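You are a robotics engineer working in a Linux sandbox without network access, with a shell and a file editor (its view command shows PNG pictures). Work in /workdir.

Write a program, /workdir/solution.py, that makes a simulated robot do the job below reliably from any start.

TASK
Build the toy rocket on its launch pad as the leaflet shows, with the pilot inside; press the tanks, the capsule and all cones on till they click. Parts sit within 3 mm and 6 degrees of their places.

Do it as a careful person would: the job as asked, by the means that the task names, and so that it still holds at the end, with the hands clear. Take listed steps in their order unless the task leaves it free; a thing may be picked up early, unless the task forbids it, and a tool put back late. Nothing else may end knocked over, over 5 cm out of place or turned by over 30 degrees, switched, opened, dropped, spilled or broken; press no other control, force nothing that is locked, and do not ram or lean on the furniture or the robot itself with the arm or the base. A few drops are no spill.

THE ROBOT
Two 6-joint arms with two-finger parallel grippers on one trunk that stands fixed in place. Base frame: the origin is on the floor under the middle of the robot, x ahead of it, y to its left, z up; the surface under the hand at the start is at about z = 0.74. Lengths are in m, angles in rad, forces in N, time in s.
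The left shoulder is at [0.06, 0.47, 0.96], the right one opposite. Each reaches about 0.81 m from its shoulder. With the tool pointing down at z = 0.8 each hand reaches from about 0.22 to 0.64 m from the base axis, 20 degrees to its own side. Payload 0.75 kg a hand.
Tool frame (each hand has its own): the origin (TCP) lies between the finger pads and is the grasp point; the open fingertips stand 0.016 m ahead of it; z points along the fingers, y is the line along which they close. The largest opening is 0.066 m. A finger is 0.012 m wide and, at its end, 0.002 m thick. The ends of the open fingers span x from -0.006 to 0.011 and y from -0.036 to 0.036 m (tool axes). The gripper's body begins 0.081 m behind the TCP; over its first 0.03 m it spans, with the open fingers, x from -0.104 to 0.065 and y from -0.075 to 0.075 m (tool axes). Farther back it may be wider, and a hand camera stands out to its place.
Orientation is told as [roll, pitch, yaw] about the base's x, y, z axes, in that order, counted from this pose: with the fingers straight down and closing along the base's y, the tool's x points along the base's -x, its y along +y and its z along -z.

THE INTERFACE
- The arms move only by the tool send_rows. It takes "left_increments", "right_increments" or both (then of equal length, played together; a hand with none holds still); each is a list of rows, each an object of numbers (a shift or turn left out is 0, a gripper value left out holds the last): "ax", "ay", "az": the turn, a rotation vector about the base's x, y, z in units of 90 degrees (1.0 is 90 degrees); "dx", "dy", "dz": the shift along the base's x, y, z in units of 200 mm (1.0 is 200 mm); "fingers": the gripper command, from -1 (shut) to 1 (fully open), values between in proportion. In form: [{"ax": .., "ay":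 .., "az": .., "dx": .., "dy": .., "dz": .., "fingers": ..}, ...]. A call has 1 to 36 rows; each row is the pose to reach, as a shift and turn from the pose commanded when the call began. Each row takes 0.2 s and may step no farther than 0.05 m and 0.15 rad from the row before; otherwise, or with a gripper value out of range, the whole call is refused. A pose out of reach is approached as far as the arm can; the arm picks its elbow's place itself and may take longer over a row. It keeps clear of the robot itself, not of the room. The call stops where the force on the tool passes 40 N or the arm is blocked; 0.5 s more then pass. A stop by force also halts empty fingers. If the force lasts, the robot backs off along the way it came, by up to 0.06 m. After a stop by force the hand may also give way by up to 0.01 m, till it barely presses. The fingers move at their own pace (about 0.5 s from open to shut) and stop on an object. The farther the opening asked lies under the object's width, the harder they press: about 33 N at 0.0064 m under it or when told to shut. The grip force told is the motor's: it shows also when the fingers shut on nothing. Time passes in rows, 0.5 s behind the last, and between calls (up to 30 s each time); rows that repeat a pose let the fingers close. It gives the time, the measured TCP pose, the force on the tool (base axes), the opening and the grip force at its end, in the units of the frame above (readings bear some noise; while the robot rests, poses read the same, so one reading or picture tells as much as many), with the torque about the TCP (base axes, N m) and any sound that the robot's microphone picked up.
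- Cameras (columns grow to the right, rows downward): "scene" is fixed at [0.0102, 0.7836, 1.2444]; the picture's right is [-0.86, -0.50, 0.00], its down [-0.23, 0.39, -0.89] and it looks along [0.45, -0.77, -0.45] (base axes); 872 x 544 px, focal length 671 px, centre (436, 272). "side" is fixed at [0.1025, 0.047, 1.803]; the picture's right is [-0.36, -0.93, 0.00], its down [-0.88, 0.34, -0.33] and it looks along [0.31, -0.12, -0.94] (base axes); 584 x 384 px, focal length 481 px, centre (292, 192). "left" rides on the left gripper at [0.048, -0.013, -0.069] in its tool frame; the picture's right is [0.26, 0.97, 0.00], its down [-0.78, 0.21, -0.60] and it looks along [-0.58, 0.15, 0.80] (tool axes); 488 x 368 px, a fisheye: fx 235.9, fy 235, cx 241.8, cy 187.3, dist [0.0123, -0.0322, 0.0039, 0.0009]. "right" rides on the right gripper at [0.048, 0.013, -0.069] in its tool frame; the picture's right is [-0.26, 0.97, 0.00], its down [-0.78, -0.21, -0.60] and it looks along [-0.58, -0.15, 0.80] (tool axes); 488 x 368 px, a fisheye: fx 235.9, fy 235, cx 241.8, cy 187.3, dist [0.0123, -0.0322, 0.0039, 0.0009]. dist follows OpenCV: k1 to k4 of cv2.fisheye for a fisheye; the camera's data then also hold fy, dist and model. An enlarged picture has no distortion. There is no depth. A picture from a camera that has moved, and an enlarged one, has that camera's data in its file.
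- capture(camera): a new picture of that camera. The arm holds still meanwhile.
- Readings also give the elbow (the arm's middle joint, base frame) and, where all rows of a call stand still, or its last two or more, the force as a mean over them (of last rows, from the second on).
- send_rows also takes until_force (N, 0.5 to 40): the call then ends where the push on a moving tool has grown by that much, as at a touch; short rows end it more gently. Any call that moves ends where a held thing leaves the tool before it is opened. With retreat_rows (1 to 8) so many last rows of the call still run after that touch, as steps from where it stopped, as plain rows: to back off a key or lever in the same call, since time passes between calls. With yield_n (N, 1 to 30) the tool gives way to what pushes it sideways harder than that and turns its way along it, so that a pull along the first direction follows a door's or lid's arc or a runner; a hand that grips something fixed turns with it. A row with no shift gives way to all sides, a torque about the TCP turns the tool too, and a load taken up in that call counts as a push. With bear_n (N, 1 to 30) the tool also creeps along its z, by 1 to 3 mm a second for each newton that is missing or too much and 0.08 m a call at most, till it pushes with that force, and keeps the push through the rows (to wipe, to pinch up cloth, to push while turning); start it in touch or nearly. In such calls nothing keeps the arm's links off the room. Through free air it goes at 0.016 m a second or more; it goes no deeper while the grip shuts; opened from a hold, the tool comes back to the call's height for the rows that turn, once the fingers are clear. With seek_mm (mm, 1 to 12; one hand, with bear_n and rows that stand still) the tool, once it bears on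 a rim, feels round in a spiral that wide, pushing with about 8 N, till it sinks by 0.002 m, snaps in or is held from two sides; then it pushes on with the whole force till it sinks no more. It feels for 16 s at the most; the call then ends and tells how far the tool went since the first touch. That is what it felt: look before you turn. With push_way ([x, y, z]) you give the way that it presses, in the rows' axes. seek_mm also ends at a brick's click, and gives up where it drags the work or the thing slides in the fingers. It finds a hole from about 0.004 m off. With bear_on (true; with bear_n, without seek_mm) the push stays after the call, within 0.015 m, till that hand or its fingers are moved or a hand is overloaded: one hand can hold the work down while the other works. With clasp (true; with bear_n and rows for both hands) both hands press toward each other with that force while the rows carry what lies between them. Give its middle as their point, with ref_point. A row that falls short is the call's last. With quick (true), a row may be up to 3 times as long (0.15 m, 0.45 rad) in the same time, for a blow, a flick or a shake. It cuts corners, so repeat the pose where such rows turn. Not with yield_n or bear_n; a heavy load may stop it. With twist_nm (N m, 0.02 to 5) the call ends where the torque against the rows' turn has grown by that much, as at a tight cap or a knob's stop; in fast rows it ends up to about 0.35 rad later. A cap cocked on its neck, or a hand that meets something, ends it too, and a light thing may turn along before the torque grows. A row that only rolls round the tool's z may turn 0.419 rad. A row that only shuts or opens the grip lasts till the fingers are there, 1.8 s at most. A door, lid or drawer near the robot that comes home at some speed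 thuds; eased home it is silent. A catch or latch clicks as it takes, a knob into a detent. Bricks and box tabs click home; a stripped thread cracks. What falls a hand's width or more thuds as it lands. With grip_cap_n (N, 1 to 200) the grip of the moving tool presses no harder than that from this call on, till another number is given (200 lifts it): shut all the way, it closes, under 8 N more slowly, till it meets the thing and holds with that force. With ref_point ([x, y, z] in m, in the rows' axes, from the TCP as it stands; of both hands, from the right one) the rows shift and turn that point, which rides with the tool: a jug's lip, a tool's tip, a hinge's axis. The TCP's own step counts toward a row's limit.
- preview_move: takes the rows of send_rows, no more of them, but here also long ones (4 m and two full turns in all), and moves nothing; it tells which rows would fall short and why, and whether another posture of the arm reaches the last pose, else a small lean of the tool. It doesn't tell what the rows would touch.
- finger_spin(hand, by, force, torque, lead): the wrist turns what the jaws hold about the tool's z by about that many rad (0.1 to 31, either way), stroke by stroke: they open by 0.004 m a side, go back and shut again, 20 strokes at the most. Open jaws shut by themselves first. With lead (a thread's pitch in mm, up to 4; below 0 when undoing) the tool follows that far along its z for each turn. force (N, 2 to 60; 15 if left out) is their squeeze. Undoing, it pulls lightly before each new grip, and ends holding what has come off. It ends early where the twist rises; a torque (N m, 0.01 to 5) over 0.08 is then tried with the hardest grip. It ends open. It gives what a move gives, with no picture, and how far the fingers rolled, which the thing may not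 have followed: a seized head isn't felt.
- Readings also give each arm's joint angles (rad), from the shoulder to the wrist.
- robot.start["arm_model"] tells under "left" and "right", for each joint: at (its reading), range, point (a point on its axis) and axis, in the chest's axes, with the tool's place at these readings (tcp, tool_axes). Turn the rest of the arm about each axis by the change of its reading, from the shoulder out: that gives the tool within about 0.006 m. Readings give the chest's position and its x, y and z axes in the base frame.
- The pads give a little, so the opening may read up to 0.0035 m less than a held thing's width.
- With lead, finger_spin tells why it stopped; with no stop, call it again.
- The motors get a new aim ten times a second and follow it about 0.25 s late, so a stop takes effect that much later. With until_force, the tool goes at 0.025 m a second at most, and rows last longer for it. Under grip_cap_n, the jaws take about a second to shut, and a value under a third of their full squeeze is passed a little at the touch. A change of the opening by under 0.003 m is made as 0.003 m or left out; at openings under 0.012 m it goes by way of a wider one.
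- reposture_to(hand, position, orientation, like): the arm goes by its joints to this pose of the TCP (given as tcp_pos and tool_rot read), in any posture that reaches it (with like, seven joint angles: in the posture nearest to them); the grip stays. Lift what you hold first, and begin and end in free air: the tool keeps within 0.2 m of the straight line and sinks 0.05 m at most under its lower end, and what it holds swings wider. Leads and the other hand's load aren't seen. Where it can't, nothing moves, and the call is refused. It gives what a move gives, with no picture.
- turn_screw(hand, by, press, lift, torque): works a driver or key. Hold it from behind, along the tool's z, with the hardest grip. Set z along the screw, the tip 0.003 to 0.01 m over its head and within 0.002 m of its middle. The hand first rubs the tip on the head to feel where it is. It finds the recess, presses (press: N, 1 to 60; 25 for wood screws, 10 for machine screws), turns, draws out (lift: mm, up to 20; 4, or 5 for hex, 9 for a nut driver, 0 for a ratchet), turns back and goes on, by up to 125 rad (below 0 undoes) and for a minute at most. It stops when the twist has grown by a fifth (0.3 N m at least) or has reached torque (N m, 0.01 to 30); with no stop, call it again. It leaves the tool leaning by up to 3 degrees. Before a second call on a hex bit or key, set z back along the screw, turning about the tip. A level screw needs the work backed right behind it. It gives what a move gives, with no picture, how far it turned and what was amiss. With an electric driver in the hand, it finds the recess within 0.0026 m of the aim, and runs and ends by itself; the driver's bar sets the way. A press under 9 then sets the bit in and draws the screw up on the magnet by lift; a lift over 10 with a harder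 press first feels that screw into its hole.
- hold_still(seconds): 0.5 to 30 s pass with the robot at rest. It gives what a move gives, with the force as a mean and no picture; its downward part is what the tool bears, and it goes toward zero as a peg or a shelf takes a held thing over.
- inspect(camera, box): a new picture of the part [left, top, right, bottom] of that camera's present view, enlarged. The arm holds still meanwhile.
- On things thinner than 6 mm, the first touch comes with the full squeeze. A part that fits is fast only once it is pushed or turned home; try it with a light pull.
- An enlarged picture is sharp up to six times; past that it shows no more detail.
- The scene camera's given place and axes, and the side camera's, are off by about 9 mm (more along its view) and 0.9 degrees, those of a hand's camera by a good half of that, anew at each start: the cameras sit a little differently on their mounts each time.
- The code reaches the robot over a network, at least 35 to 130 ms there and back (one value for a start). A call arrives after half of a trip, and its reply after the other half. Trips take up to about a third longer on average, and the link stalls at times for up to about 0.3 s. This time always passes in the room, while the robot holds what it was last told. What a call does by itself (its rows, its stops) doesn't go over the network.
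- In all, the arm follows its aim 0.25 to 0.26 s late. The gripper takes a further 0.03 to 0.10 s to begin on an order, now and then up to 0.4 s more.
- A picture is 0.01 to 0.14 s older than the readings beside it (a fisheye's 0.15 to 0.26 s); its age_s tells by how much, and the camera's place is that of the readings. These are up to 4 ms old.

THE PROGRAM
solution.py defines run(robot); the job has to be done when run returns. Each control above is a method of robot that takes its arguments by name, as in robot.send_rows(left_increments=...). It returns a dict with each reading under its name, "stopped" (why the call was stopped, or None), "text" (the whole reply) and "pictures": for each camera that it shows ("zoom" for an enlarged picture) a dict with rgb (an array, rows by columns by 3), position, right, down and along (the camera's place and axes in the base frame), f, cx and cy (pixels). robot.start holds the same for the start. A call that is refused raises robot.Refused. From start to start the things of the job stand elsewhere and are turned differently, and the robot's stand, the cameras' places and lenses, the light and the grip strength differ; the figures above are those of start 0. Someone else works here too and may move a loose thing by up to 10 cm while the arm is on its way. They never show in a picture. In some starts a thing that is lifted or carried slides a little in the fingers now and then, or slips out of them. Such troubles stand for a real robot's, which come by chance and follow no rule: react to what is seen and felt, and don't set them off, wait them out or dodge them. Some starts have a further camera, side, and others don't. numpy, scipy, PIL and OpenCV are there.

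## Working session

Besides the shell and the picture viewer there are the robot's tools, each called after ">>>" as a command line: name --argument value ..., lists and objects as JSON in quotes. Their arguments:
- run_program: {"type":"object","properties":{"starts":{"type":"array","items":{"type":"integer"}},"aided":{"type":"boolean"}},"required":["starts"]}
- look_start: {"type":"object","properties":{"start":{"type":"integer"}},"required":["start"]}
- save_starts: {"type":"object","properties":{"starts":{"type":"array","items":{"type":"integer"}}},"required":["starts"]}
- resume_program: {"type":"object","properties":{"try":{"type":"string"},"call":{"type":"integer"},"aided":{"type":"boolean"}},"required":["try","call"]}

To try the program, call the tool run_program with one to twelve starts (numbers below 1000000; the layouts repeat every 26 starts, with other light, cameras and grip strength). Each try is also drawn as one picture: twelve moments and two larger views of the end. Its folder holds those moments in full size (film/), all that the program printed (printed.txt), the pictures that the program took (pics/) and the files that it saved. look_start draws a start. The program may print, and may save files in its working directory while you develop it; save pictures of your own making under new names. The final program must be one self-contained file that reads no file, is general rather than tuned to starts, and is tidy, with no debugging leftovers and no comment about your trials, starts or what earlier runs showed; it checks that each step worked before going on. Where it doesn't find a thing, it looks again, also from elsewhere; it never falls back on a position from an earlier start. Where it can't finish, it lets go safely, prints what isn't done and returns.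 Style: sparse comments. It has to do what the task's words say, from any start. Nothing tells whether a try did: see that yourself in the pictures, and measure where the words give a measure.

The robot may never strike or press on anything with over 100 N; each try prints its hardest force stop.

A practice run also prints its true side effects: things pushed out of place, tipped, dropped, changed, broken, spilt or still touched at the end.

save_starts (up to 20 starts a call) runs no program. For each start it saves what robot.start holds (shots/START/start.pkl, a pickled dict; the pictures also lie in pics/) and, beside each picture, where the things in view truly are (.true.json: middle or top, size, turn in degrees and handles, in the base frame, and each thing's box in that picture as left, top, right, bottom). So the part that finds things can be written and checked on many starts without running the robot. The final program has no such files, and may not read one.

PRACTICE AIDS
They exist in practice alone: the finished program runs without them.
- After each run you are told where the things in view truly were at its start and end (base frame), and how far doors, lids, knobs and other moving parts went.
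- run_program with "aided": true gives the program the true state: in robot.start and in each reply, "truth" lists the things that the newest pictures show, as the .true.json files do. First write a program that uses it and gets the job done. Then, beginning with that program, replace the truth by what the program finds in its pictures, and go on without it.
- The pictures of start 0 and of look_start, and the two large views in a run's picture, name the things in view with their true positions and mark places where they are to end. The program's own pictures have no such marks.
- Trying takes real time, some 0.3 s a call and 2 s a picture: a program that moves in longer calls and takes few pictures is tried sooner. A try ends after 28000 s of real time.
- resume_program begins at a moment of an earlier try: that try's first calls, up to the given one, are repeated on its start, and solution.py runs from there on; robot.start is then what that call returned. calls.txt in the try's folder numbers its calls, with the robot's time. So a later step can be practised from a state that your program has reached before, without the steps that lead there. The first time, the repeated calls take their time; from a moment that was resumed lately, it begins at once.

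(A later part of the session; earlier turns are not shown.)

```bash
cd /workdir; cat src/g_plan.py src/e_arm.py
```

```text
# ---------------------------------------------------------------- planning

ALL_ROUND = np.arange(24) * 15 * DEG
HOLDER = Shape(slab([(-2, 0), (-2, 20), (9, 20), (9, 0)], 7, GREY), slab([(23, 0), (23, 12), (43, 12), (43, 0)], 8, GREY))


class Kind:
    """How a kind of part is found, held and put on. Lengths are given in mm."""

    def __init__(self, name, side, colour, grip, width, entry, click=False, drop=3, turns=0, ways=ALL_ROUND, stances=1):
        self.name, self.side, self.colour, self.shape = name, side, colour, SHAPES[name]
        self.grip, self.width, self.entry, self.click = np.array(grip) * MM, width * MM, entry * MM, click
        self.drop = drop * MM
        self.opening = min(OPEN, self.width + 0.022)
        self.top = self.shape.corners[:, 2].max()
        self.round, self.ways = not turns, ways
        self.yaws = np.arange(turns) * 2 * np.pi / turns if turns else ALL_ROUND
        self.stances = [spun(k * 2 * np.pi / max(turns, 1) / stances) for k in range(stances)]

    def grasp(self, tilt, way):
        """The tool's pose in the part's frame."""
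        return pointing(self.grip, tilt, way) @ pose(None, -FINGERTIP)


def fan(middles, half):
    return np.array([m + d for m in middles for d in range(-half, half + 1, 15)]) * DEG


KINDS = {kind.name: kind for kind in (
    Kind("pad", None, YELLOW, (0, 0, 47), 16, 0, turns=2, ways=fan((0, 90, 180, 270), 0)),
    Kind("bell", "left", BLACK, (0, 0, 17), 34, 41),
    Kind("tail", "left", WHITE, (0, 0, 24), 52, 21, turns=4, ways=fan((0, 90, 180, 270), 15), stances=3),
    Kind("fin", "right", RED, (17, 0, 43), 4, 40, drop=27, turns=1, ways=fan((180,), 0), stances=12),
    Kind("fuel", "left", ORANGE, (0, 0, 22), 52, 10, True),
    Kind("booster", "right", WHITE, (0, 0, 114), 12, 14),
    Kind("yoke", "right", BLACK, (0, 0, 4), 52, 16, turns=2, ways=fan((0, 180), 30), stances=12),
    Kind("cone", "right", RED, (0, 0, 11), 26, 9, True),
    Kind("oxygen", "left", WHITE, (0, 0, 17), 52, 10, True),
    Kind("adapter", "left", BLACK, (0, 0, 10.5), 52, 10, True),
    Kind("capsule", "left", BLUE, (0, 0, 13), 38, 10, True),
    Kind("pilot", "left", GREEN, (0, 0, 28), 15, 20, drop=5),
    Kind("nose", "left", RED, (0, 0, 10.5), 38, 19, True))}
TAIL_ON_PAD = Kind("pad", None, YELLOW, (0, 0, 68), 52, 0, turns=2, ways=fan((0, 90, 180, 270), 15))
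TAIL_ON_PAD.top = 0.09
KINDS["yoke"].stances = [raised(T, 0.015) for T in KINDS["yoke"].stances]


def seat(z, x=0.0, yaw=0.0):
    return spun(yaw * DEG) @ pose(None, (x * MM, 0, z * MM))


# The leaflet's steps, each with its seats in the pad's frame.
STEPS = [("bell", [seat(16)]), ("tail", [seat(36)]), ("fin", [seat(18, 17, a) for a in (45, 135, 225, 315)]),
         ("fuel", [seat(80)]), ("booster", [seat(16, 41), seat(16, -41)]), ("yoke", [seat(120)]),
         ("cone", [seat(126, 41), seat(126, -41)]), ("oxygen", [seat(126)]), ("adapter", [seat(158)]),
         ("capsule", [seat(178)]), ("pilot", [seat(192)]), ("nose", [seat(204)])]


def disc(radius):
    n = int(round(radius / Survey.STEP))
    return (np.hypot(*np.mgrid[-n:n + 1, -n:n + 1]) <= n + 0.3).astype(np.uint8)


def hand_points(width):
    """Points on the outside of the fingers, the camera and the gripper's body, in the tool's frame."""
    tips = [(x, side * (width / MM / 2 + y), z) for z in (16, 8, -2, -14, -28, -42, -56) for side in (-1, 1)
            for x in np.linspace(-2 - 0.34 * (16 - z), 9 + 0.2 * (16 - z), 3) for y in (1, min(2 + 0.43 * (16 - z), 25))]
    body = [(x, y, -81) for x in np.linspace(-104, 65, 13) for y in np.linspace(-75, 75, 11)]
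    back = [(65, y, z) for y in np.linspace(-75, 75, 11) for z in (-111, -150)]
    camera = [(x, y, -64) for x in (35, 48, 61) for y in (-26, -13, 0, 13, 26)]
    return np.array(tips + body + back + camera) * MM


class Terrain:
    """A height map of the table with these (shape, pose) bodies on it."""

    MARGINS = ((0, 0, 12), (3, 0, 5), (6, 1, 2), (12, 3, 0.7), (21, 6, 0.3))

    def __init__(self, floor, wall, bodies):
        self.height, self.wall = floor.astype(np.float32), wall
        for shape, T in bodies:
            i, j = Survey.index(corners(shape, T))
            box = np.s_[i.min():i.max() + 1, j.min():j.max() + 1]
            eye = T[:3, 3] + 5 * UP
            P = Survey.point(*np.mgrid[box], T[2, 3])
            rays = unit(P.reshape(-1, 3) - eye)
            z = eye[2] + rays[:, 2] * cast([(shape, shifted(T, -eye))], rays)[0]
            self.height[box] = np.maximum(self.height[box], z.reshape(P.shape[:2]))
        self.grown = [(cv2.dilate(self.height, disc(r * MM)) + up * MM, weight) for r, up, weight in self.MARGINS]

    def crowding(self, P):
        """The cost of having these points so near to things."""
        at = Survey.index(P)
        cost = sum(weight * norm(np.clip((height[at] - P[:, 2]) / 0.005, 0, 1)) for height, weight in self.grown)
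        return cost + (max(self.wall + 0.04 - P[:, 1].min(), 0) / 0.005) ** 2

    def highest(self, a, b, radius):
        """The highest point within radius of the line from a to b."""
        band = np.zeros(Survey.SIZE, np.uint8)
        ends = [tuple(int(k) for k in Survey.index(p)[::-1]) for p in (a, b)]
        cv2.line(band, *ends, 1, int(2 * radius / Survey.STEP))
        return float(self.height[band > 0].max())


def strain(arm, T):
    """The cost of a tool pose near full stretch or the shoulder, a straight wrist or a joint's end."""
    chain, q = arm.chain, arm.joints(T)
    spare = np.minimum(q - chain.limits[:, 0], chain.limits[:, 1] - q).min()
    span = norm(T[:3, 3] - chain.hand * T[:3, 2] - chain.shoulder)
    excess = [(span - 0.54) / 0.015, (0.235 - span) / 0.01, (35 * DEG - q[4]) / (7 * DEG), (0.35 - spare) / 0.06]
    return norm(np.maximum(excess, 0)) ** 2 + 0.25 * (q[3] ** 2 + q[5] ** 2)


def effort(arm, T, rise, terrain, points):
    """The cost of working at the tool pose T and from rise above it."""
    return max(strain(arm, T), strain(arm, shifted(T, rise * UP))) + terrain.crowding(apply(T, points))


def best_seat(arm, kind, place, hold, terrain):
    """The cost and the best turn of a part about its seat, when it lies at hold in the tool's frame."""
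    points = hand_points(min(kind.opening, kind.width + 0.012))
    return min((effort(arm, place @ spun(yaw) @ inv(hold), kind.entry + 0.02, terrain, points), yaw) for yaw in kind.yaws)


def best_grasp(arm, kind, T, place, terrain, failed=()):
    """The cost and the best grasp for taking the part at T to its place, if possible unlike those that failed."""
    points, options = hand_points(kind.opening), []
    for tilt in np.arange(-28, 51, 7) * DEG:
        putting = None
        for way in kind.ways:
            G = kind.grasp(tilt, way)
            if putting is None or not kind.round:
                putting = best_seat(arm, kind, place, inv(G), terrain)[0]
            slant = ((tilt - 20 * DEG) / (15 * DEG)) ** 2
            cost = effort(arm, T @ G, 0.05, terrain, points) + 1.5 * putting + min(slant, 4)
            cost += 2 * sum(norm(gap(G, other)[3:]) < 0.2 for other in failed)
            options.append((cost, G))
    return min(options, key=lambda o: o[0])


# ---------------------------------------------------------------- the arms

TABLE = 0.74
OPEN = 0.066
FLAW_SIZE = np.r_[[0.04] * 6, [0.006] * 3, [0.007] * 3, [0.01] * 7]
STIFFNESS = np.array([250, 255, 250, 35, 100, 8])
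SAG = np.array([0, -0.022, -0.011, 0, 0, 0])
FRICTION = np.array([0.005, 0.014, 0.009, 0.002, 0.002, 0.006])
FINGERTIP = np.array([0.003, 0.0, 0.012])
USUAL_FLAWS = np.r_[np.zeros(12), 0.0, 0.02, 0.01, -0.015, -0.008, 0.0, 0.005]


class Trouble(Exception):
    """A step did not go as planned and may be tried again."""


def about_z(a):
    c, s = np.cos(a), np.sin(a)
    return np.array([[c, -s, 0], [s, c, 0], [0, 0, 1]])


def about_y(a):
    c, s = np.cos(a), np.sin(a)
    return np.array([[c, 0, s], [0, 1, 0], [-s, 0, c]])


def pointing(p, tilt, yaw):
    """The tool at p, its fingers swung out from straight down by tilt, toward yaw."""
    return pose(about_z(yaw) @ about_y(np.pi - tilt), p)


class Chain:
    """The nominal kinematics of an arm: shoulder, elbow and a spherical wrist."""

    def __init__(self, start, side):
        model = start["arm_model"][side]
        point = np.array(model["point"])
        self.shoulder = point[1] + np.round(start["chest position"], 2)
        upper = point[3] - point[1]
        self.upper, self.fore, self.hand = norm(upper), norm(point[5] - point[3]), norm(model["tcp"] - point[5])
        self.crook = np.arctan2(upper @ np.cross(model["axis"][1], UP), upper[2]) - model["at"][1]
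        self.limits = np.delete(model["range"], 2, 0)
        self.stretch = 0.98 * (self.upper + self.fore)

    def forward(self, q):
        base = about_z(q[0])
        fore = base @ about_y(q[1] + q[2])
        R = fore @ about_z(q[3]) @ about_y(q[4]) @ about_z(q[5])
        elbow = self.shoulder + self.upper * (base @ about_y(q[1] + self.crook))[:, 2]
        return pose(R, elbow + self.fore * fore[:, 2] + self.hand * R[:, 2])

    def inverse(self, T):
        """The joints for pose T; a wrist out of reach is drawn in toward the shoulder."""
        w = T[:3, 3] - self.hand * T[:3, 2] - self.shoulder
        out = min(np.hypot(w[0], w[1]), np.sqrt(max(self.stretch ** 2 - w[2] ** 2, 0.01)))
        d, pitch = np.hypot(out, w[2]), np.arctan2(out, w[2])
        a, b = (np.arccos(np.clip((u * u + d * d - v * v) / (2 * u * d), -1, 1))
                for u, v in ((self.upper, self.fore), (self.fore, self.upper)))
        M = (about_z(heading(w)) @ about_y(pitch + b)).T @ T[:3, :3]
        return np.array([heading(w), pitch - a - self.crook, a + b + self.crook, np.arctan2(M[1, 2], M[0, 2]),
                         np.arccos(np.clip(M[2, 2], -1, 1)), np.arctan2(M[2, 1], -M[2, 0])])

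    def axes(self, q):
        """The joints' axes and a point on each."""
        base = about_z(q[0])
        fore = base @ about_y(q[1] + q[2])
        roll = fore @ about_z(q[3])
        elbow = self.shoulder + self.upper * (base @ about_y(q[1] + self.crook))[:, 2]
        wrist = elbow + self.fore * fore[:, 2]
        return (np.array([UP, base[:, 1], base[:, 1], fore[:, 2], roll[:, 1], (roll @ about_y(q[4]))[:, 2]]),
                np.array([self.shoulder, self.shoulder, elbow, wrist, wrist, wrist]))

    def bent(self, q, flaws):
        """How far the true joints lie from their readings: offsets and sag under gravity."""
        axes = self.axes(q)[0]
        x, y, _ = axes[5]
        hand = axes @ [-y, x, 0]
        upper, fore, k = np.sin(q[1] + self.crook), np.sin(q[1] + q[2]), flaws[12:]
        return flaws[:6] + [0, k[0] * upper + k[1] * fore + k[2] * hand[1], k[3] * fore + k[4] * hand[2],
                            k[5] * hand[3], k[6] * hand[4], 0]


class Arm:
    """One arm with its camera. Poses are true ones, as far as the calibration (flaws, tip) knows."""

    def __init__(self, robot, side):
        self.robot, self.side, self.sign = robot, side, 1 if side == "left" else -1
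        self.chain = Chain(robot.start, side)
        self.flaws, self.tip, self.gain = USUAL_FLAWS.copy(), np.zeros(3), 1.0
        self.snaps, self.adrift = 0, True
        self.read(robot.start)
        self.aim, self.lag = self.q, np.array([-0.0055, -0.007, -0.004, -0.003, -0.002, -0.006])
        self.settled, self.last_lag = np.zeros(6), self.lag
        self.lens = View(robot.start["pictures"][side])
        self.mount = inv(self.chain.forward(self.q)) @ self.lens.told
        self.seen_tip = apply(inv(self.mount), FINGERTIP)

    def read(self, reply):
        R = Rotation.from_euler("xyz", reply[self.side + "_tool_rot"]).as_matrix() @ about_y(np.pi)
        self.q = self.chain.inverse(pose(R, reply[self.side + "_tcp_pos"]))
        self.width = reply[self.side + "_width"]
        self.force = np.array(reply[self.side + "_ft_force"])

    def call(self, control, **arguments):
        """Sends one call and listens for parts that snap home or pop off again."""
        try:
            reply = getattr(self.robot, control)(**arguments)
        except self.robot.Refused as refusal:
            raise Trouble(f"{control} was refused: {refusal}")
        heard = " ".join(line for line in reply["text"].splitlines() if line.startswith("heard"))
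        self.snaps += heard.count("snap") - heard.count("pop")
        return reply

    def tool(self, q=None):
        q = self.q if q is None else q
        return self.chain.forward(q + self.chain.bent(q, self.flaws)) @ pose(None, self.tip)

    def camera(self, q, flaws=None):
        flaws = self.flaws if flaws is None else flaws
        return self.chain.forward(q + self.chain.bent(q, flaws)) @ nudged(self.mount, flaws[6:12])

    def tip_offset(self, flaws):
        return apply(nudged(self.mount, flaws[6:12]), self.seen_tip) - FINGERTIP

    def joints(self, T):
        true = self.chain.inverse(T @ pose(None, -self.tip))
        return true - self.chain.bent(true - self.chain.bent(true, self.flaws), self.flaws)

    def play(self, qs, width=None):
        """Commands these joint readings one after the other, in as many rows as it takes."""
        steps = [self.aim]
        for q in qs:
            last = steps[-1]
            d = gap(self.chain.forward(q), self.chain.forward(last))
            n = int(max(norm(d[:3]) / 0.04, norm(d[3:]) / 0.13, np.abs(q - last).max() / 0.2)) + 1
            steps += [last + (q - last) * (i + 1) / n for i in range(n)]
        for first in range(1, len(steps), 36):
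            origin, part = self.chain.forward(self.aim), steps[first:first + 36]
            moves = [gap(self.chain.forward(q), origin) / np.repeat([0.2, np.pi / 2], 3) for q in part]
            rows = [dict(zip(("dx", "dy", "dz", "ax", "ay", "az"), map(float, m))) for m in moves]
            if width is not None:
                rows[0]["fingers"] = float(np.clip(2 * width / OPEN - 1, -1, 1))
            reply = self.call("send_rows", **{self.side + "_increments": rows})
            self.read(reply)
            self.aim = part[-1]
            self.adrift |= "out of reach" in reply["text"]
            behind = gap(self.chain.forward(self.aim), self.chain.forward(self.q))
            if reply["stopped"] or norm(behind[:3]) > 0.09 or norm(behind[3:]) > 0.4:
                self.aim, self.adrift = self.q, True
                raise Trouble(f"the {self.side} arm {reply['stopped'] or 'does not get there'}")

    def reset(self, q):
        """Goes to q by an absolute command, so that the commanded pose is known again."""
        T = self.chain.forward(q)
        angles = Rotation.from_matrix(T[:3, :3] @ about_y(np.pi)).as_euler("xyz")
        self.read(self.call("reposture_to", hand=self.side, position=T[:3, 3].tolist(), orientation=angles.tolist()))
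        self.aim, self.adrift = q, False

    def route(self, poses):
        """Joints along straight lines through these poses; the wrist turns as its joints would."""
        qs = [self.aim]
        for T in poses:
            a, b = qs[-1], self.joints(T)
            p = self.tool(a)[:3, 3]
            d = gap(self.tool(b), self.tool(a))
            n = int(max(norm(d[:3]) / 0.033, norm(d[3:]) / 0.11, np.abs(b - a).max() / 0.11)) + 1
            for s in np.arange(1, n) / n:
                between = a + s * (b - a)
                q = self.joints(pose(self.tool(between)[:3, :3], p + s * d[:3]))
                qs.append(q if np.abs(q - between).max() < 0.6 else between)
            qs += [b, b]
        return qs[1:]

    def move(self, *poses, width=None):
        self.play(self.route(poses), width)

    def grip(self, width):
        self.play([self.aim], width)

    def run_up(self, q, side=1):
        """A posture above q from which every joint comes down to q against its friction."""
        high = q + [0.014 * side, -0.042, -0.03, 0, 0, 0]
        wrist = self.chain.axes(high)[1][5]
        R = self.chain.forward(q)[:3, :3]
        d = self.chain.inverse(pose(R, wrist + self.chain.hand * R[:, 2]))[3:] - q[3:]
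        down = self.chain.inverse(shifted(self.chain.forward(q), -0.01 * UP))[3:] - q[3:]
        way = np.where(np.abs(down) > 0.002, -np.sign(down), np.where(d < 0, -1, 1))
        return np.r_[high[:3], q[3:] + way * np.maximum(way * d, 0.018)]

    def settle(self, T, via=(), side=1, width=None):
        """Comes down to T in the way that repeats best, allowing for the lag seen before."""
        q = self.joints(T)
        up = self.run_up(q, side) - q
        way = np.r_[side, 1, 1, np.sign(up[3:])]
        again = np.abs(q - self.settled).max() < 0.08
        lag = self.last_lag if again else self.lag
        aim = q + lag * way
        lead = self.route([*via, self.tool(aim + up)])
        self.play(lead + [aim + s * up for s in (0.65, 0.35, 0.12, 0, 0)], width)
        seen = (aim - self.q) * way
        self.lag = self.lag + 0.2 * np.clip(seen - self.lag, -0.006, 0.006)
        self.settled, self.last_lag = q, lag + 0.8 * np.clip(seen - lag, -0.008, 0.008)

    def creep(self, shift, rows=3):
        """Goes on from the commanded pose by a short straight way."""
        T = self.tool(self.aim)
        self.play([self.joints(shifted(T, shift * min(k / rows, 1))) for k in range(1, rows + 2)])

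    def rise(self, height):
        """Lifts the hand straight up, after taking up the joints' friction."""
        line = [self.joints(shifted(self.tool(), z * UP)) for z in np.linspace(0, height, int(height / 0.012) + 2)]
        slack = SAG + FRICTION * np.clip((line[-1] - line[0]) / 0.006, -1, 1)
        self.play([q + slack for q in line + line[-1:]])

    def sink(self, shift):
        """Creeps on in short steps and ends early where something holds the hand back."""
        start, steps = self.tool()[:3, 3], int(norm(shift) / 0.007) + 1
        for k in range(1, steps + 1):
            self.creep(shift / steps, 2)
            if (start + shift * k / steps - self.tool()[:3, 3]) @ unit(shift) > 0.004:
                break

    def push(self, q, point, *forces):
        """From the command q, which brings a held part into touch, bears on it at a point with these forces."""
        axes, pivots = self.chain.axes(q)
        aims = [q + np.cross(axes, point - pivots) @ force / STIFFNESS for force in forces]
        self.play([(self.aim + aims[0]) / 2, *aims, aims[-1]])

    def wiggle(self, point, down):
        """Bears lightly on a held part that has caught, and leans it to all sides in turn."""
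        touch = self.q + self.lag * [0, 1, 1, 0, 0, 0]
        sides = [5 * np.sin(np.pi * k / 26) ** 0.5 * level(k * np.pi / 6) for k in range(1, 26)]
        self.push(touch, point, *(5 * down + side for side in sides), 5 * down)

    def look(self, points=None, margin=10):
        """A picture, enlarged on these points if any are given. It carries the camera's pose."""
        picture = None
        if points is not None:
            uv = self.lens.project(apply(inv(self.camera(self.q)), points))
            low, high = np.maximum(uv.min(0) - margin, 0), np.minimum(uv.max(0) + margin, self.lens.size)
            if (high - low).min() > 16 and (high - low).max() < 400:
                box = [int(v) for v in (*low, *high)]
                picture = self.call("inspect", camera=self.side, box=box)["pictures"]["zoom"]
        view = View(picture or self.call("capture", camera=self.side)["pictures"][self.side], self.gain)
        view.q = self.chain.inverse(view.told @ inv(self.mount))
        view.arm, view.width = self, self.width
        return self.placed(view)

    def placed(self, view):
        view.pose = self.camera(view.q)
        view.C = inv(view.pose)
        view.hand = (fingers(view.width), self.tool(view.q))
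        return view


class Landmark:
    """The pad at one resting place, with the fits of it that the arms' cameras gave."""

    def __init__(self, T):
        self.T = upright([T[0, 3], T[1, 3], TABLE], heading(T[:3, 0]))
        self.sightings = []

    def add(self, view, found):
        R = np.kron(np.eye(2), view.C[:3, :3])
        doubt = 4 * np.linalg.inv(R @ found.info @ R.T) + np.diag(np.repeat([0.4 * MM, 0.2 * DEG], 3) ** 2)
        self.sightings.append((view.arm, view.q, view.C @ found.T, np.linalg.cholesky(np.linalg.inv(doubt)).T))

    def misses(self):
        return [norm(gap(arm.camera(q) @ seen, self.T)[:3]) for arm, q, seen, _ in self.sightings]


def calibrate(arms, marks):
    """Fits the arms' flaws and the landmarks' places to all sightings."""
    n = len(USUAL_FLAWS) * len(arms)

    def unpack(x):
        return dict(zip(arms, x[:n].reshape(len(arms), -1))), [upright([a, b, x[n]], c) for a, b, c in
                                                               x[n + 1:].reshape(-1, 3)]

    def misfit(x):
        flaws, places = unpack(x)
        errors = [[(x[n] - TABLE) / (2 * MM)]]
        for arm in arms:
            errors += [(flaws[arm] - USUAL_FLAWS) / FLAW_SIZE, arm.tip_offset(flaws[arm]) / (1.2 * MM)]
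        for mark, T in zip(marks, places):
            for arm, q, seen, weight in mark.sightings:
                e = weight @ gap(inv(arm.camera(q, flaws[arm])) @ T, seen)
                errors.append(e / (1 + e @ e / 40) ** 0.35)
        return np.concatenate(errors)

    x = np.concatenate([arm.flaws for arm in arms] + [[TABLE]] + [[*m.T[:2, 3], heading(m.T[:3, 0])] for m in marks])
    flaws, places = unpack(least_squares(misfit, x, x_scale=0.01, max_nfev=15, ftol=1e-3).x)
    for arm in arms:
        arm.flaws, arm.tip = flaws[arm], arm.tip_offset(flaws[arm])
    for mark, T in zip(marks, places):
        mark.T = T
```

```bash
cd /workdir; cat src/c_models.py; cat src/f_search.py
```

```text
# ---------------------------------------------------------------- the kit and the gripper

def stud(r, z0, z1, colour, bevel=1.5):
    return [(r, z0, colour), (r, z1 - bevel, colour), (r - bevel, z1, colour), (0, z1, colour)]


def square(half, z):
    return [(x * half, y * half, z) for x in (-1, 1) for y in (-1, 1)]


def arc(r, a0, a1, n, x=0.0):
    return [(x + r * np.cos(a), r * np.sin(a)) for a in np.linspace(a0, a1, n)]


def ogive(r, top, tip):
    curve = [(tip + (r - tip) * (1 - 0.48 * s - 0.52 * s ** 3.1), 10 + (top - 10) * s, RED)
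             for s in np.linspace(0, 1, 8)]
    return Shape(Lathe([(0, 0, RED), (r, 0, RED), *curve, (0, top, RED)]))


def slotted_drum():
    a = np.arcsin(2.35 / 26)
    slot = [(21.4, -2.35), (21.4, -4.7), (16.5, -4.7), (16.5, 4.7), (21.4, 4.7), (21.4, 2.35)]
    quarter = np.array(slot + arc(26, a, np.pi / 2 - a, 9))
    return np.vstack([quarter @ rot([0, 0, (k + 0.5) * np.pi / 2])[:2, :2].T for k in range(4)])


def yoke_outline():
    half = arc(13, -np.pi / 2, np.pi / 2, 11, 41) + arc(26, np.pi / 6, 5 * np.pi / 6, 14)
    holes = [arc(r, 0, 2 * np.pi, n, x)[:-1] for r, n, x in ((11.5, 21, 0), (6.6, 15, -41), (6.6, 15, 41))]
    return [half + [(-x, -y) for x, y in half], *holes]


def slab(outline, half, colour):
    return Hull([(x, y, z) for x, z in outline for y in (-half, half)], colour)


SHAPES = {
    "pad": Shape(Hull([(x, y, z) for x, y in arc(80, np.pi / 6, 11 * np.pi / 6, 6) for z in (6, 16)], YELLOW),
                 Lathe([(11, 16, GREY), (11, 36, GREY), (0, 36, GREY)]),
                 Hull(square(8, 36) + square(8, 54) + square(6.5, 57), GREY),
                 *[Lathe(stud(5, 16, 30, GREY), (x, 0)) for x in (-41, 41)]),
    "bell": Shape(Lathe([(12.5, 0, BLACK), (22, 0, BLACK), (17, 11, BLACK), (17, 20, BLACK), (12.5, 20, BLACK),
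                         (12.5, 0, BLACK)])),
    "tail": Shape(Plate([slotted_drum()], 0, 44, WHITE), Lathe(stud(11, 44, 54, WHITE))),
    "fin": Shape(Hull([(x, y, z) for x in (0, 4) for y in (-4.4, 4.4) for z in (24.5, 62)]
                      + [(x, y, 22) for x in (1.2, 2.8) for y in (-2.4, 2.4)], RED),
                 slab([(3.5, 27), (3.5, 62), (10, 62), (10, 27)], 2, RED),
                 slab([(9.99, 62), (43, 24), (43, 0), (33, 0), (9.99, 27)], 2, RED)),
    "fuel": Shape(Lathe([(0, 0, ORANGE), (26, 0, ORANGE), (26, 40, ORANGE), *stud(11, 40, 56, ORANGE)])),
    "booster": Shape(Lathe([(0, 0, WHITE), (13, 0, WHITE), (13, 10, BLACK), (13, 16, WHITE), (13, 84, RED),
                            (13, 96, WHITE), (13, 104, WHITE), *stud(6, 104, 119, WHITE)])),
    "yoke": Shape(Plate(yoke_outline(), 0, 6, BLACK)),
    "cone": ogive(13, 30.1, 1.5),
    "oxygen": Shape(Lathe([(0, 0, WHITE), (26, 0, WHITE), (26, 12, BLUE), (26, 20, WHITE), (26, 32, WHITE),
                           *stud(11, 32, 42, WHITE)])),
    "adapter": Shape(Lathe([(0, 0, BLACK), (26, 0, BLACK), (26, 11, BLACK), (19, 20, BLACK),
                            *stud(11, 20, 30, BLACK)])),
    "capsule": Shape(Lathe([(0, 0, BLUE), (19, 0, BLUE), (19, 14.8, WHITE), (19, 20.8, BLUE), (19, 26, BLUE),
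                            (11, 26, BLUE), (11, 33.3, BLUE), (10.3, 34, BLUE), (9, 34, BLUE), (9, 13, BLUE),
                            (0, 13, BLUE)])),
    "pilot": Shape(Lathe([(0, 0, GREEN), (7.7, 0, GREEN), (7.7, 16.2, GREEN), (5.1, 19.2, GREEN), (7.65, 21.8, GREEN),
                          (7.65, 23.2, WOOD), (7.65, 27.3, GREEN), (7.65, 28.4, GREEN), (4.1, 31.6, GREEN),
                          (0, 31.6, GREEN)])),
    "nose": ogive(19, 42.3, 1.8),
}


def fingers(width):
    """The two fingers in the tool's frame at this opening."""
    solids = []
    for side in (-1, 1):
        def solid(outline):
            return Hull([(x, side * (width / MM / 2 + y), z) for x, z in outline
                         for y in (-0.33 + 0.094 * (16 - z), min(0.18 + 0.428 * (16 - z), 25))], FINGER)

        solids += [solid([(-2, 16), (8.8, 16), (20.6, -42), (23.5, -56), (-26.2, -56), (-21.5, -42)]),
                   solid([(20, -40), (27, -45), (27, -51), (8, -58)]),
                   solid([(-12.6, -56.5), (23.8, -56.5), (23.8, -81), (-12.6, -81)])]
    return Shape(*solids)


# ---------------------------------------------------------------- finding things

def corners(shape, T):
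    return apply(T, shape.corners)


def balance(view):
    """The gain that makes the grey table in this view neutral and of a usual brightness."""
    rgb = view.rgb[:view.size[1] // 2].reshape(-1, 3) + 1
    tone = rgb.mean(1)
    rgb = rgb[(tone > 0.6 * np.percentile(tone, 80)) & (np.ptp(rgb, axis=1) < 0.3 * tone) & (tone < 245)]
    return 140 / np.median(rgb, 0) if len(rgb) > 500 else 1.0


def on_plane(view, uv, z):
    """Where the rays of these pixels meet the level z."""
    rays = view.rays(np.atleast_2d(uv)) @ view.pose[:3, :3].T
    return view.pose[:3, 3] + rays * ((z - view.pose[2, 3]) / np.minimum(rays[:, 2], -0.05))[:, None]


def fit(view, shape, T, stiffness, others=(), reaches=(16, 8, 4, 3), start=None):
    """A body believed at T, fitted to one view; all poses are in the base frame."""
    return Fit(shape, T if start is None else start, [(view, view.C, [view.hand, *others])], T, stiffness, reaches)


def bettered(view, shape, T, found, shifts, stiffness, others):
    """The best of the fits that start at these shifts from T, if it is clearly better than the one found."""
    best = max((fit(view, shape, shifted(T, d), stiffness, others, (12, 6, 3)) for d in shifts), key=lambda f: f.score)
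    return best if best.score > found.score + 0.015 else found


def locate(view, shape, T, reach, stiffness, others=(), tries=2):
    """Like fit, for a body that may lie as much as reach (m) off T."""
    seen = view.C @ T
    hidden = [(s, view.C @ P) for s, P in (view.hand, *others)]
    starts = [view.pose @ pose(R) @ seen for R in best_shifts(view, shape, seen, hidden, reach / norm(seen[:3, 3]), tries)]
    fits = [fit(view, shape, pose(T[:3, :3], S[:3, 3]), stiffness, others, start=S) for S in starts]
    best = max(fits or [fit(view, shape, T, stiffness, others)], key=lambda f: f.score)
    if tries > 1:
        ray = unit(apply(best.T, shape.middle) - view.pose[:3, 3])
        best = bettered(view, shape, best.T, best, np.outer([-1, 1], min(reach, 0.005) * ray), stiffness, others)
    return best


def spot_pad(view):
    """Where the largest yellow patch of a whole picture lies, if it has the pad's size."""
    yellow = cv2.morphologyEx((view.tint(YELLOW) > 0.5).astype(np.uint8), cv2.MORPH_OPEN, np.ones((3, 3)))
    _, labels, stats, _ = cv2.connectedComponentsWithStats(yellow)
    for label in 1 + np.argsort(-stats[1:, cv2.CC_STAT_AREA])[:3]:
        v, u = np.nonzero(labels == label)
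        (x, y), r = cv2.minEnclosingCircle(on_plane(view, np.c_[u, v], TABLE + 0.016)[:, :2].astype(np.float32))
        if 0.055 < r < 0.13 and len(u) > 300:
            return upright([x, y, TABLE])
    return None


def turned_pad(view, T):
    """The bare pad near T, however it is turned: one fit for each way that its pegs may lie."""
    pad = SHAPES["pad"]
    guesses = [T @ spun(k * 15 * DEG) for k in range(4)]
    T = max((locate(view, pad, S, 0.025, spread(S, 0.02, 0.04, 0.15), (), 1) for S in guesses), key=lambda f: f.score).T
    return [fit(view, pad, T @ spun(k * 60 * DEG), spread(T, 0.01, 0.04, 0.05)) for k in range(3)]


def find_fingers(arm, views):
    """Finds the open fingertips in the camera's frame. Only they stay dark in all the views."""
    view = View({**views[0].picture, "rgb": np.max([v.picture["rgb"] for v in views], 0)}, arm.gain)
    shape, T = fingers(views[0].width), inv(arm.mount)
    sight, fits = unit(apply(T, FINGERTIP)), []
    for depth in np.arange(-15, 16, 5) * MM:
        S = shifted(T, depth * sight)
        for R in best_shifts(view, shape, S, [], 0.2):
            start = shifted(S, (R - np.eye(3)) @ apply(S, FINGERTIP))
            fits.append(Fit(shape, start, [(view, np.eye(4), [])], T, spread(T, 0.008, 0.007, 0.007), (16, 8, 4, 3)))

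    def both(f):
        return min(f.share((f.points[:, 2] > -0.02) & (side * f.points[:, 1] > 0) & f.strong) for side in (-1, 1))

    best = max(fits, key=both)
    if both(best) < 0.4:
        raise Trouble(f"the {arm.side} camera does not show its fingers")
    arm.seen_tip = apply(best.T, FINGERTIP)
    arm.flaws[6:9] -= arm.tip_offset(arm.flaws)
    return best


def finger_mask(view):
    """The pixels that the hand's own fingers may cover."""
    v, u = np.mgrid[2:view.size[1]:4, 2:view.size[0]:4]
    shape, T = view.hand
    depth = cast([(shape, view.C @ T)], view.rays(np.c_[u.ravel(), v.ravel()]))[0].reshape(u.shape)
    mask = cv2.dilate(np.isfinite(depth).astype(np.uint8), np.ones((3, 3)))
    return cv2.resize(mask, tuple(view.size), interpolation=cv2.INTER_NEAREST) > 0


class Survey:
    """Whole pictures taken from several sides, read on a grid that lies over the table."""

    LOW, STEP, CELL, SIZE = np.array([0.0, -0.765]), 0.003, 15, (315, 510)

    def __init__(self, views):
        self.views = views
        v, u = np.mgrid[:views[0].size[1], :views[0].size[0]]
        self.clear = [view.inside(np.dstack([u, v]), 3) & ~finger_mask(view) for view in views]

    @classmethod
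    def point(cls, i, j, z):
        return np.stack(np.broadcast_arrays(cls.LOW[0] + cls.STEP * i, cls.LOW[1] + cls.STEP * j, z), -1)

    @classmethod
    def grid(cls, z):
        return cls.point(*np.indices(cls.SIZE), z)

    @classmethod
    def index(cls, P):
        ij = np.round((np.asarray(P)[..., :2] - cls.LOW) / cls.STEP).astype(int)
        return tuple(np.moveaxis(np.clip(ij, 0, np.array(cls.SIZE) - 1), -1, 0))

    def pixels(self, k, uv):
        u, v = np.moveaxis(np.clip(np.round(uv), 0, self.views[k].size - 1).astype(int), -1, 0)
        return v, u

    def tinted(self, colour, z, slack=1):
        """For each grid point at height z, the share of the views seeing it that show this colour there."""
        P, shown, seen = self.grid(z).reshape(-1, 3), 0.0, 0.0
        for k, view in enumerate(self.views):
            X = apply(view.C, P)
            at = self.pixels(k, view.project(X))
            clear = self.clear[k][at] & (np.linalg.norm(X, axis=1) < 0.55)
            tint = cv2.dilate(view.tint(colour) * self.clear[k], np.ones((slack, slack)))
            shown, seen = shown + tint[at] * clear, seen + clear
        return (shown / np.maximum(seen, 1.5)).reshape(self.SIZE)

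    def match(self, k, shape, T, shifts):
        """How well the outline at T, moved by each shift, meets edges of its colours in view k; how much is seen."""
        view = self.views[k]
        line = Outline(view, shape, view.C @ T, (), 4.0)
        i = np.flatnonzero(line.strong)
        if len(i) < 10:
            return 0.0, 0.0
        i = i[np.linspace(0, len(i) - 1, min(len(i), 48)).astype(int)]
        uv = view.project(apply(view.C, (apply(T, line.points[i]) + shifts[:, None]).reshape(-1, 3)))
        a, b = (self.pixels(k, uv.reshape(len(shifts), -1, 2) + s * line.normal[i]) for s in (-2.0, 2.0))
        contrast = np.linalg.norm(view.rgb[a] - view.rgb[b], axis=2) / ((view.rgb[a] + view.rgb[b]).mean(2) / 2 + 40)
        fits = view.colours[(*a, line.sides[0, i])] / 255 ** 2 * view.colours[(*b, line.sides[1, i])]
        clear = self.clear[k][a] & self.clear[k][b]
        return (contrast / (contrast + 0.2) * fits * clear).mean(1), clear.mean(1)

    def find(self, shape, colour, stances, region, count):
        """The likeliest poses at so many spots within a region of the grid. Stances are poses about the origin."""
        n, found = self.CELL, []

        def cells(grid):
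            return grid.reshape(-1, n, self.SIZE[1] // n, n).max((1, 3))

        height = apply(stances[0], shape.middle)[2]
        likely = cells(cv2.dilate(self.tinted(colour, TABLE + height, 7), np.ones((7, 7))) * region) > 0.5
        shifts = self.point(*np.mgrid[:n, :n], 0.0).reshape(-1, 3) - self.point(n // 2, n // 2, 0.0)
        for stance in stances:
            score, seen = np.zeros((2, len(self.views), *self.SIZE), np.float32)
            for i, j in np.argwhere(likely) * n:
                T = shifted(stance, self.point(i + n // 2, j + n // 2, TABLE + 0.004))
                for k in range(len(self.views)):
                    for grid, value in zip((score, seen), self.match(k, shape, T, shifts)):
                        grid[k, i:i + n, j:j + n] = np.resize(value, (n, n))
            score, seen = (sum(cv2.dilate(g, np.ones((3, 3))) + g for g in grids) for grids in (score, seen))
            total = score / (seen + 1) * region
            likely &= cells(total) >= np.sort(cells(total), None)[-6 * count]
            for _ in range(count):
                i, j = np.unravel_index(total.argmax(), total.shape)
                found.append((float(total[i, j]), shifted(stance, self.point(i, j, TABLE + 0.005))))
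                total[max(i - 6, 0):i + 7, max(j - 6, 0):j + 7] = 0
        poses = []
        for score, T in sorted(found, key=lambda f: -f[0]):
            if score > 0.15 and all(norm(apply(T, shape.middle) - apply(S, shape.middle)) > 0.021 for S in poses):
                poses.append(T)
        return poses[:count]


def find_notch(grey, region):
    """The corner of the cut-out at the table's far left, in which a higher bench stands."""
    template = np.zeros((81, 81), np.float32)
    template[34:, 34:], template[40:, 40:], template[46:, 46:] = 1, -1, 0
    score = cv2.filter2D(np.float32(grey - 0.5), -1, template / np.abs(template).sum()) * region
    if score.max() < 0.15:
        raise Trouble("the table's far left corner does not show")
    return Survey.point(*np.unravel_index(score.argmax(), score.shape), 0.0)[:2] - Survey.STEP / 2
```

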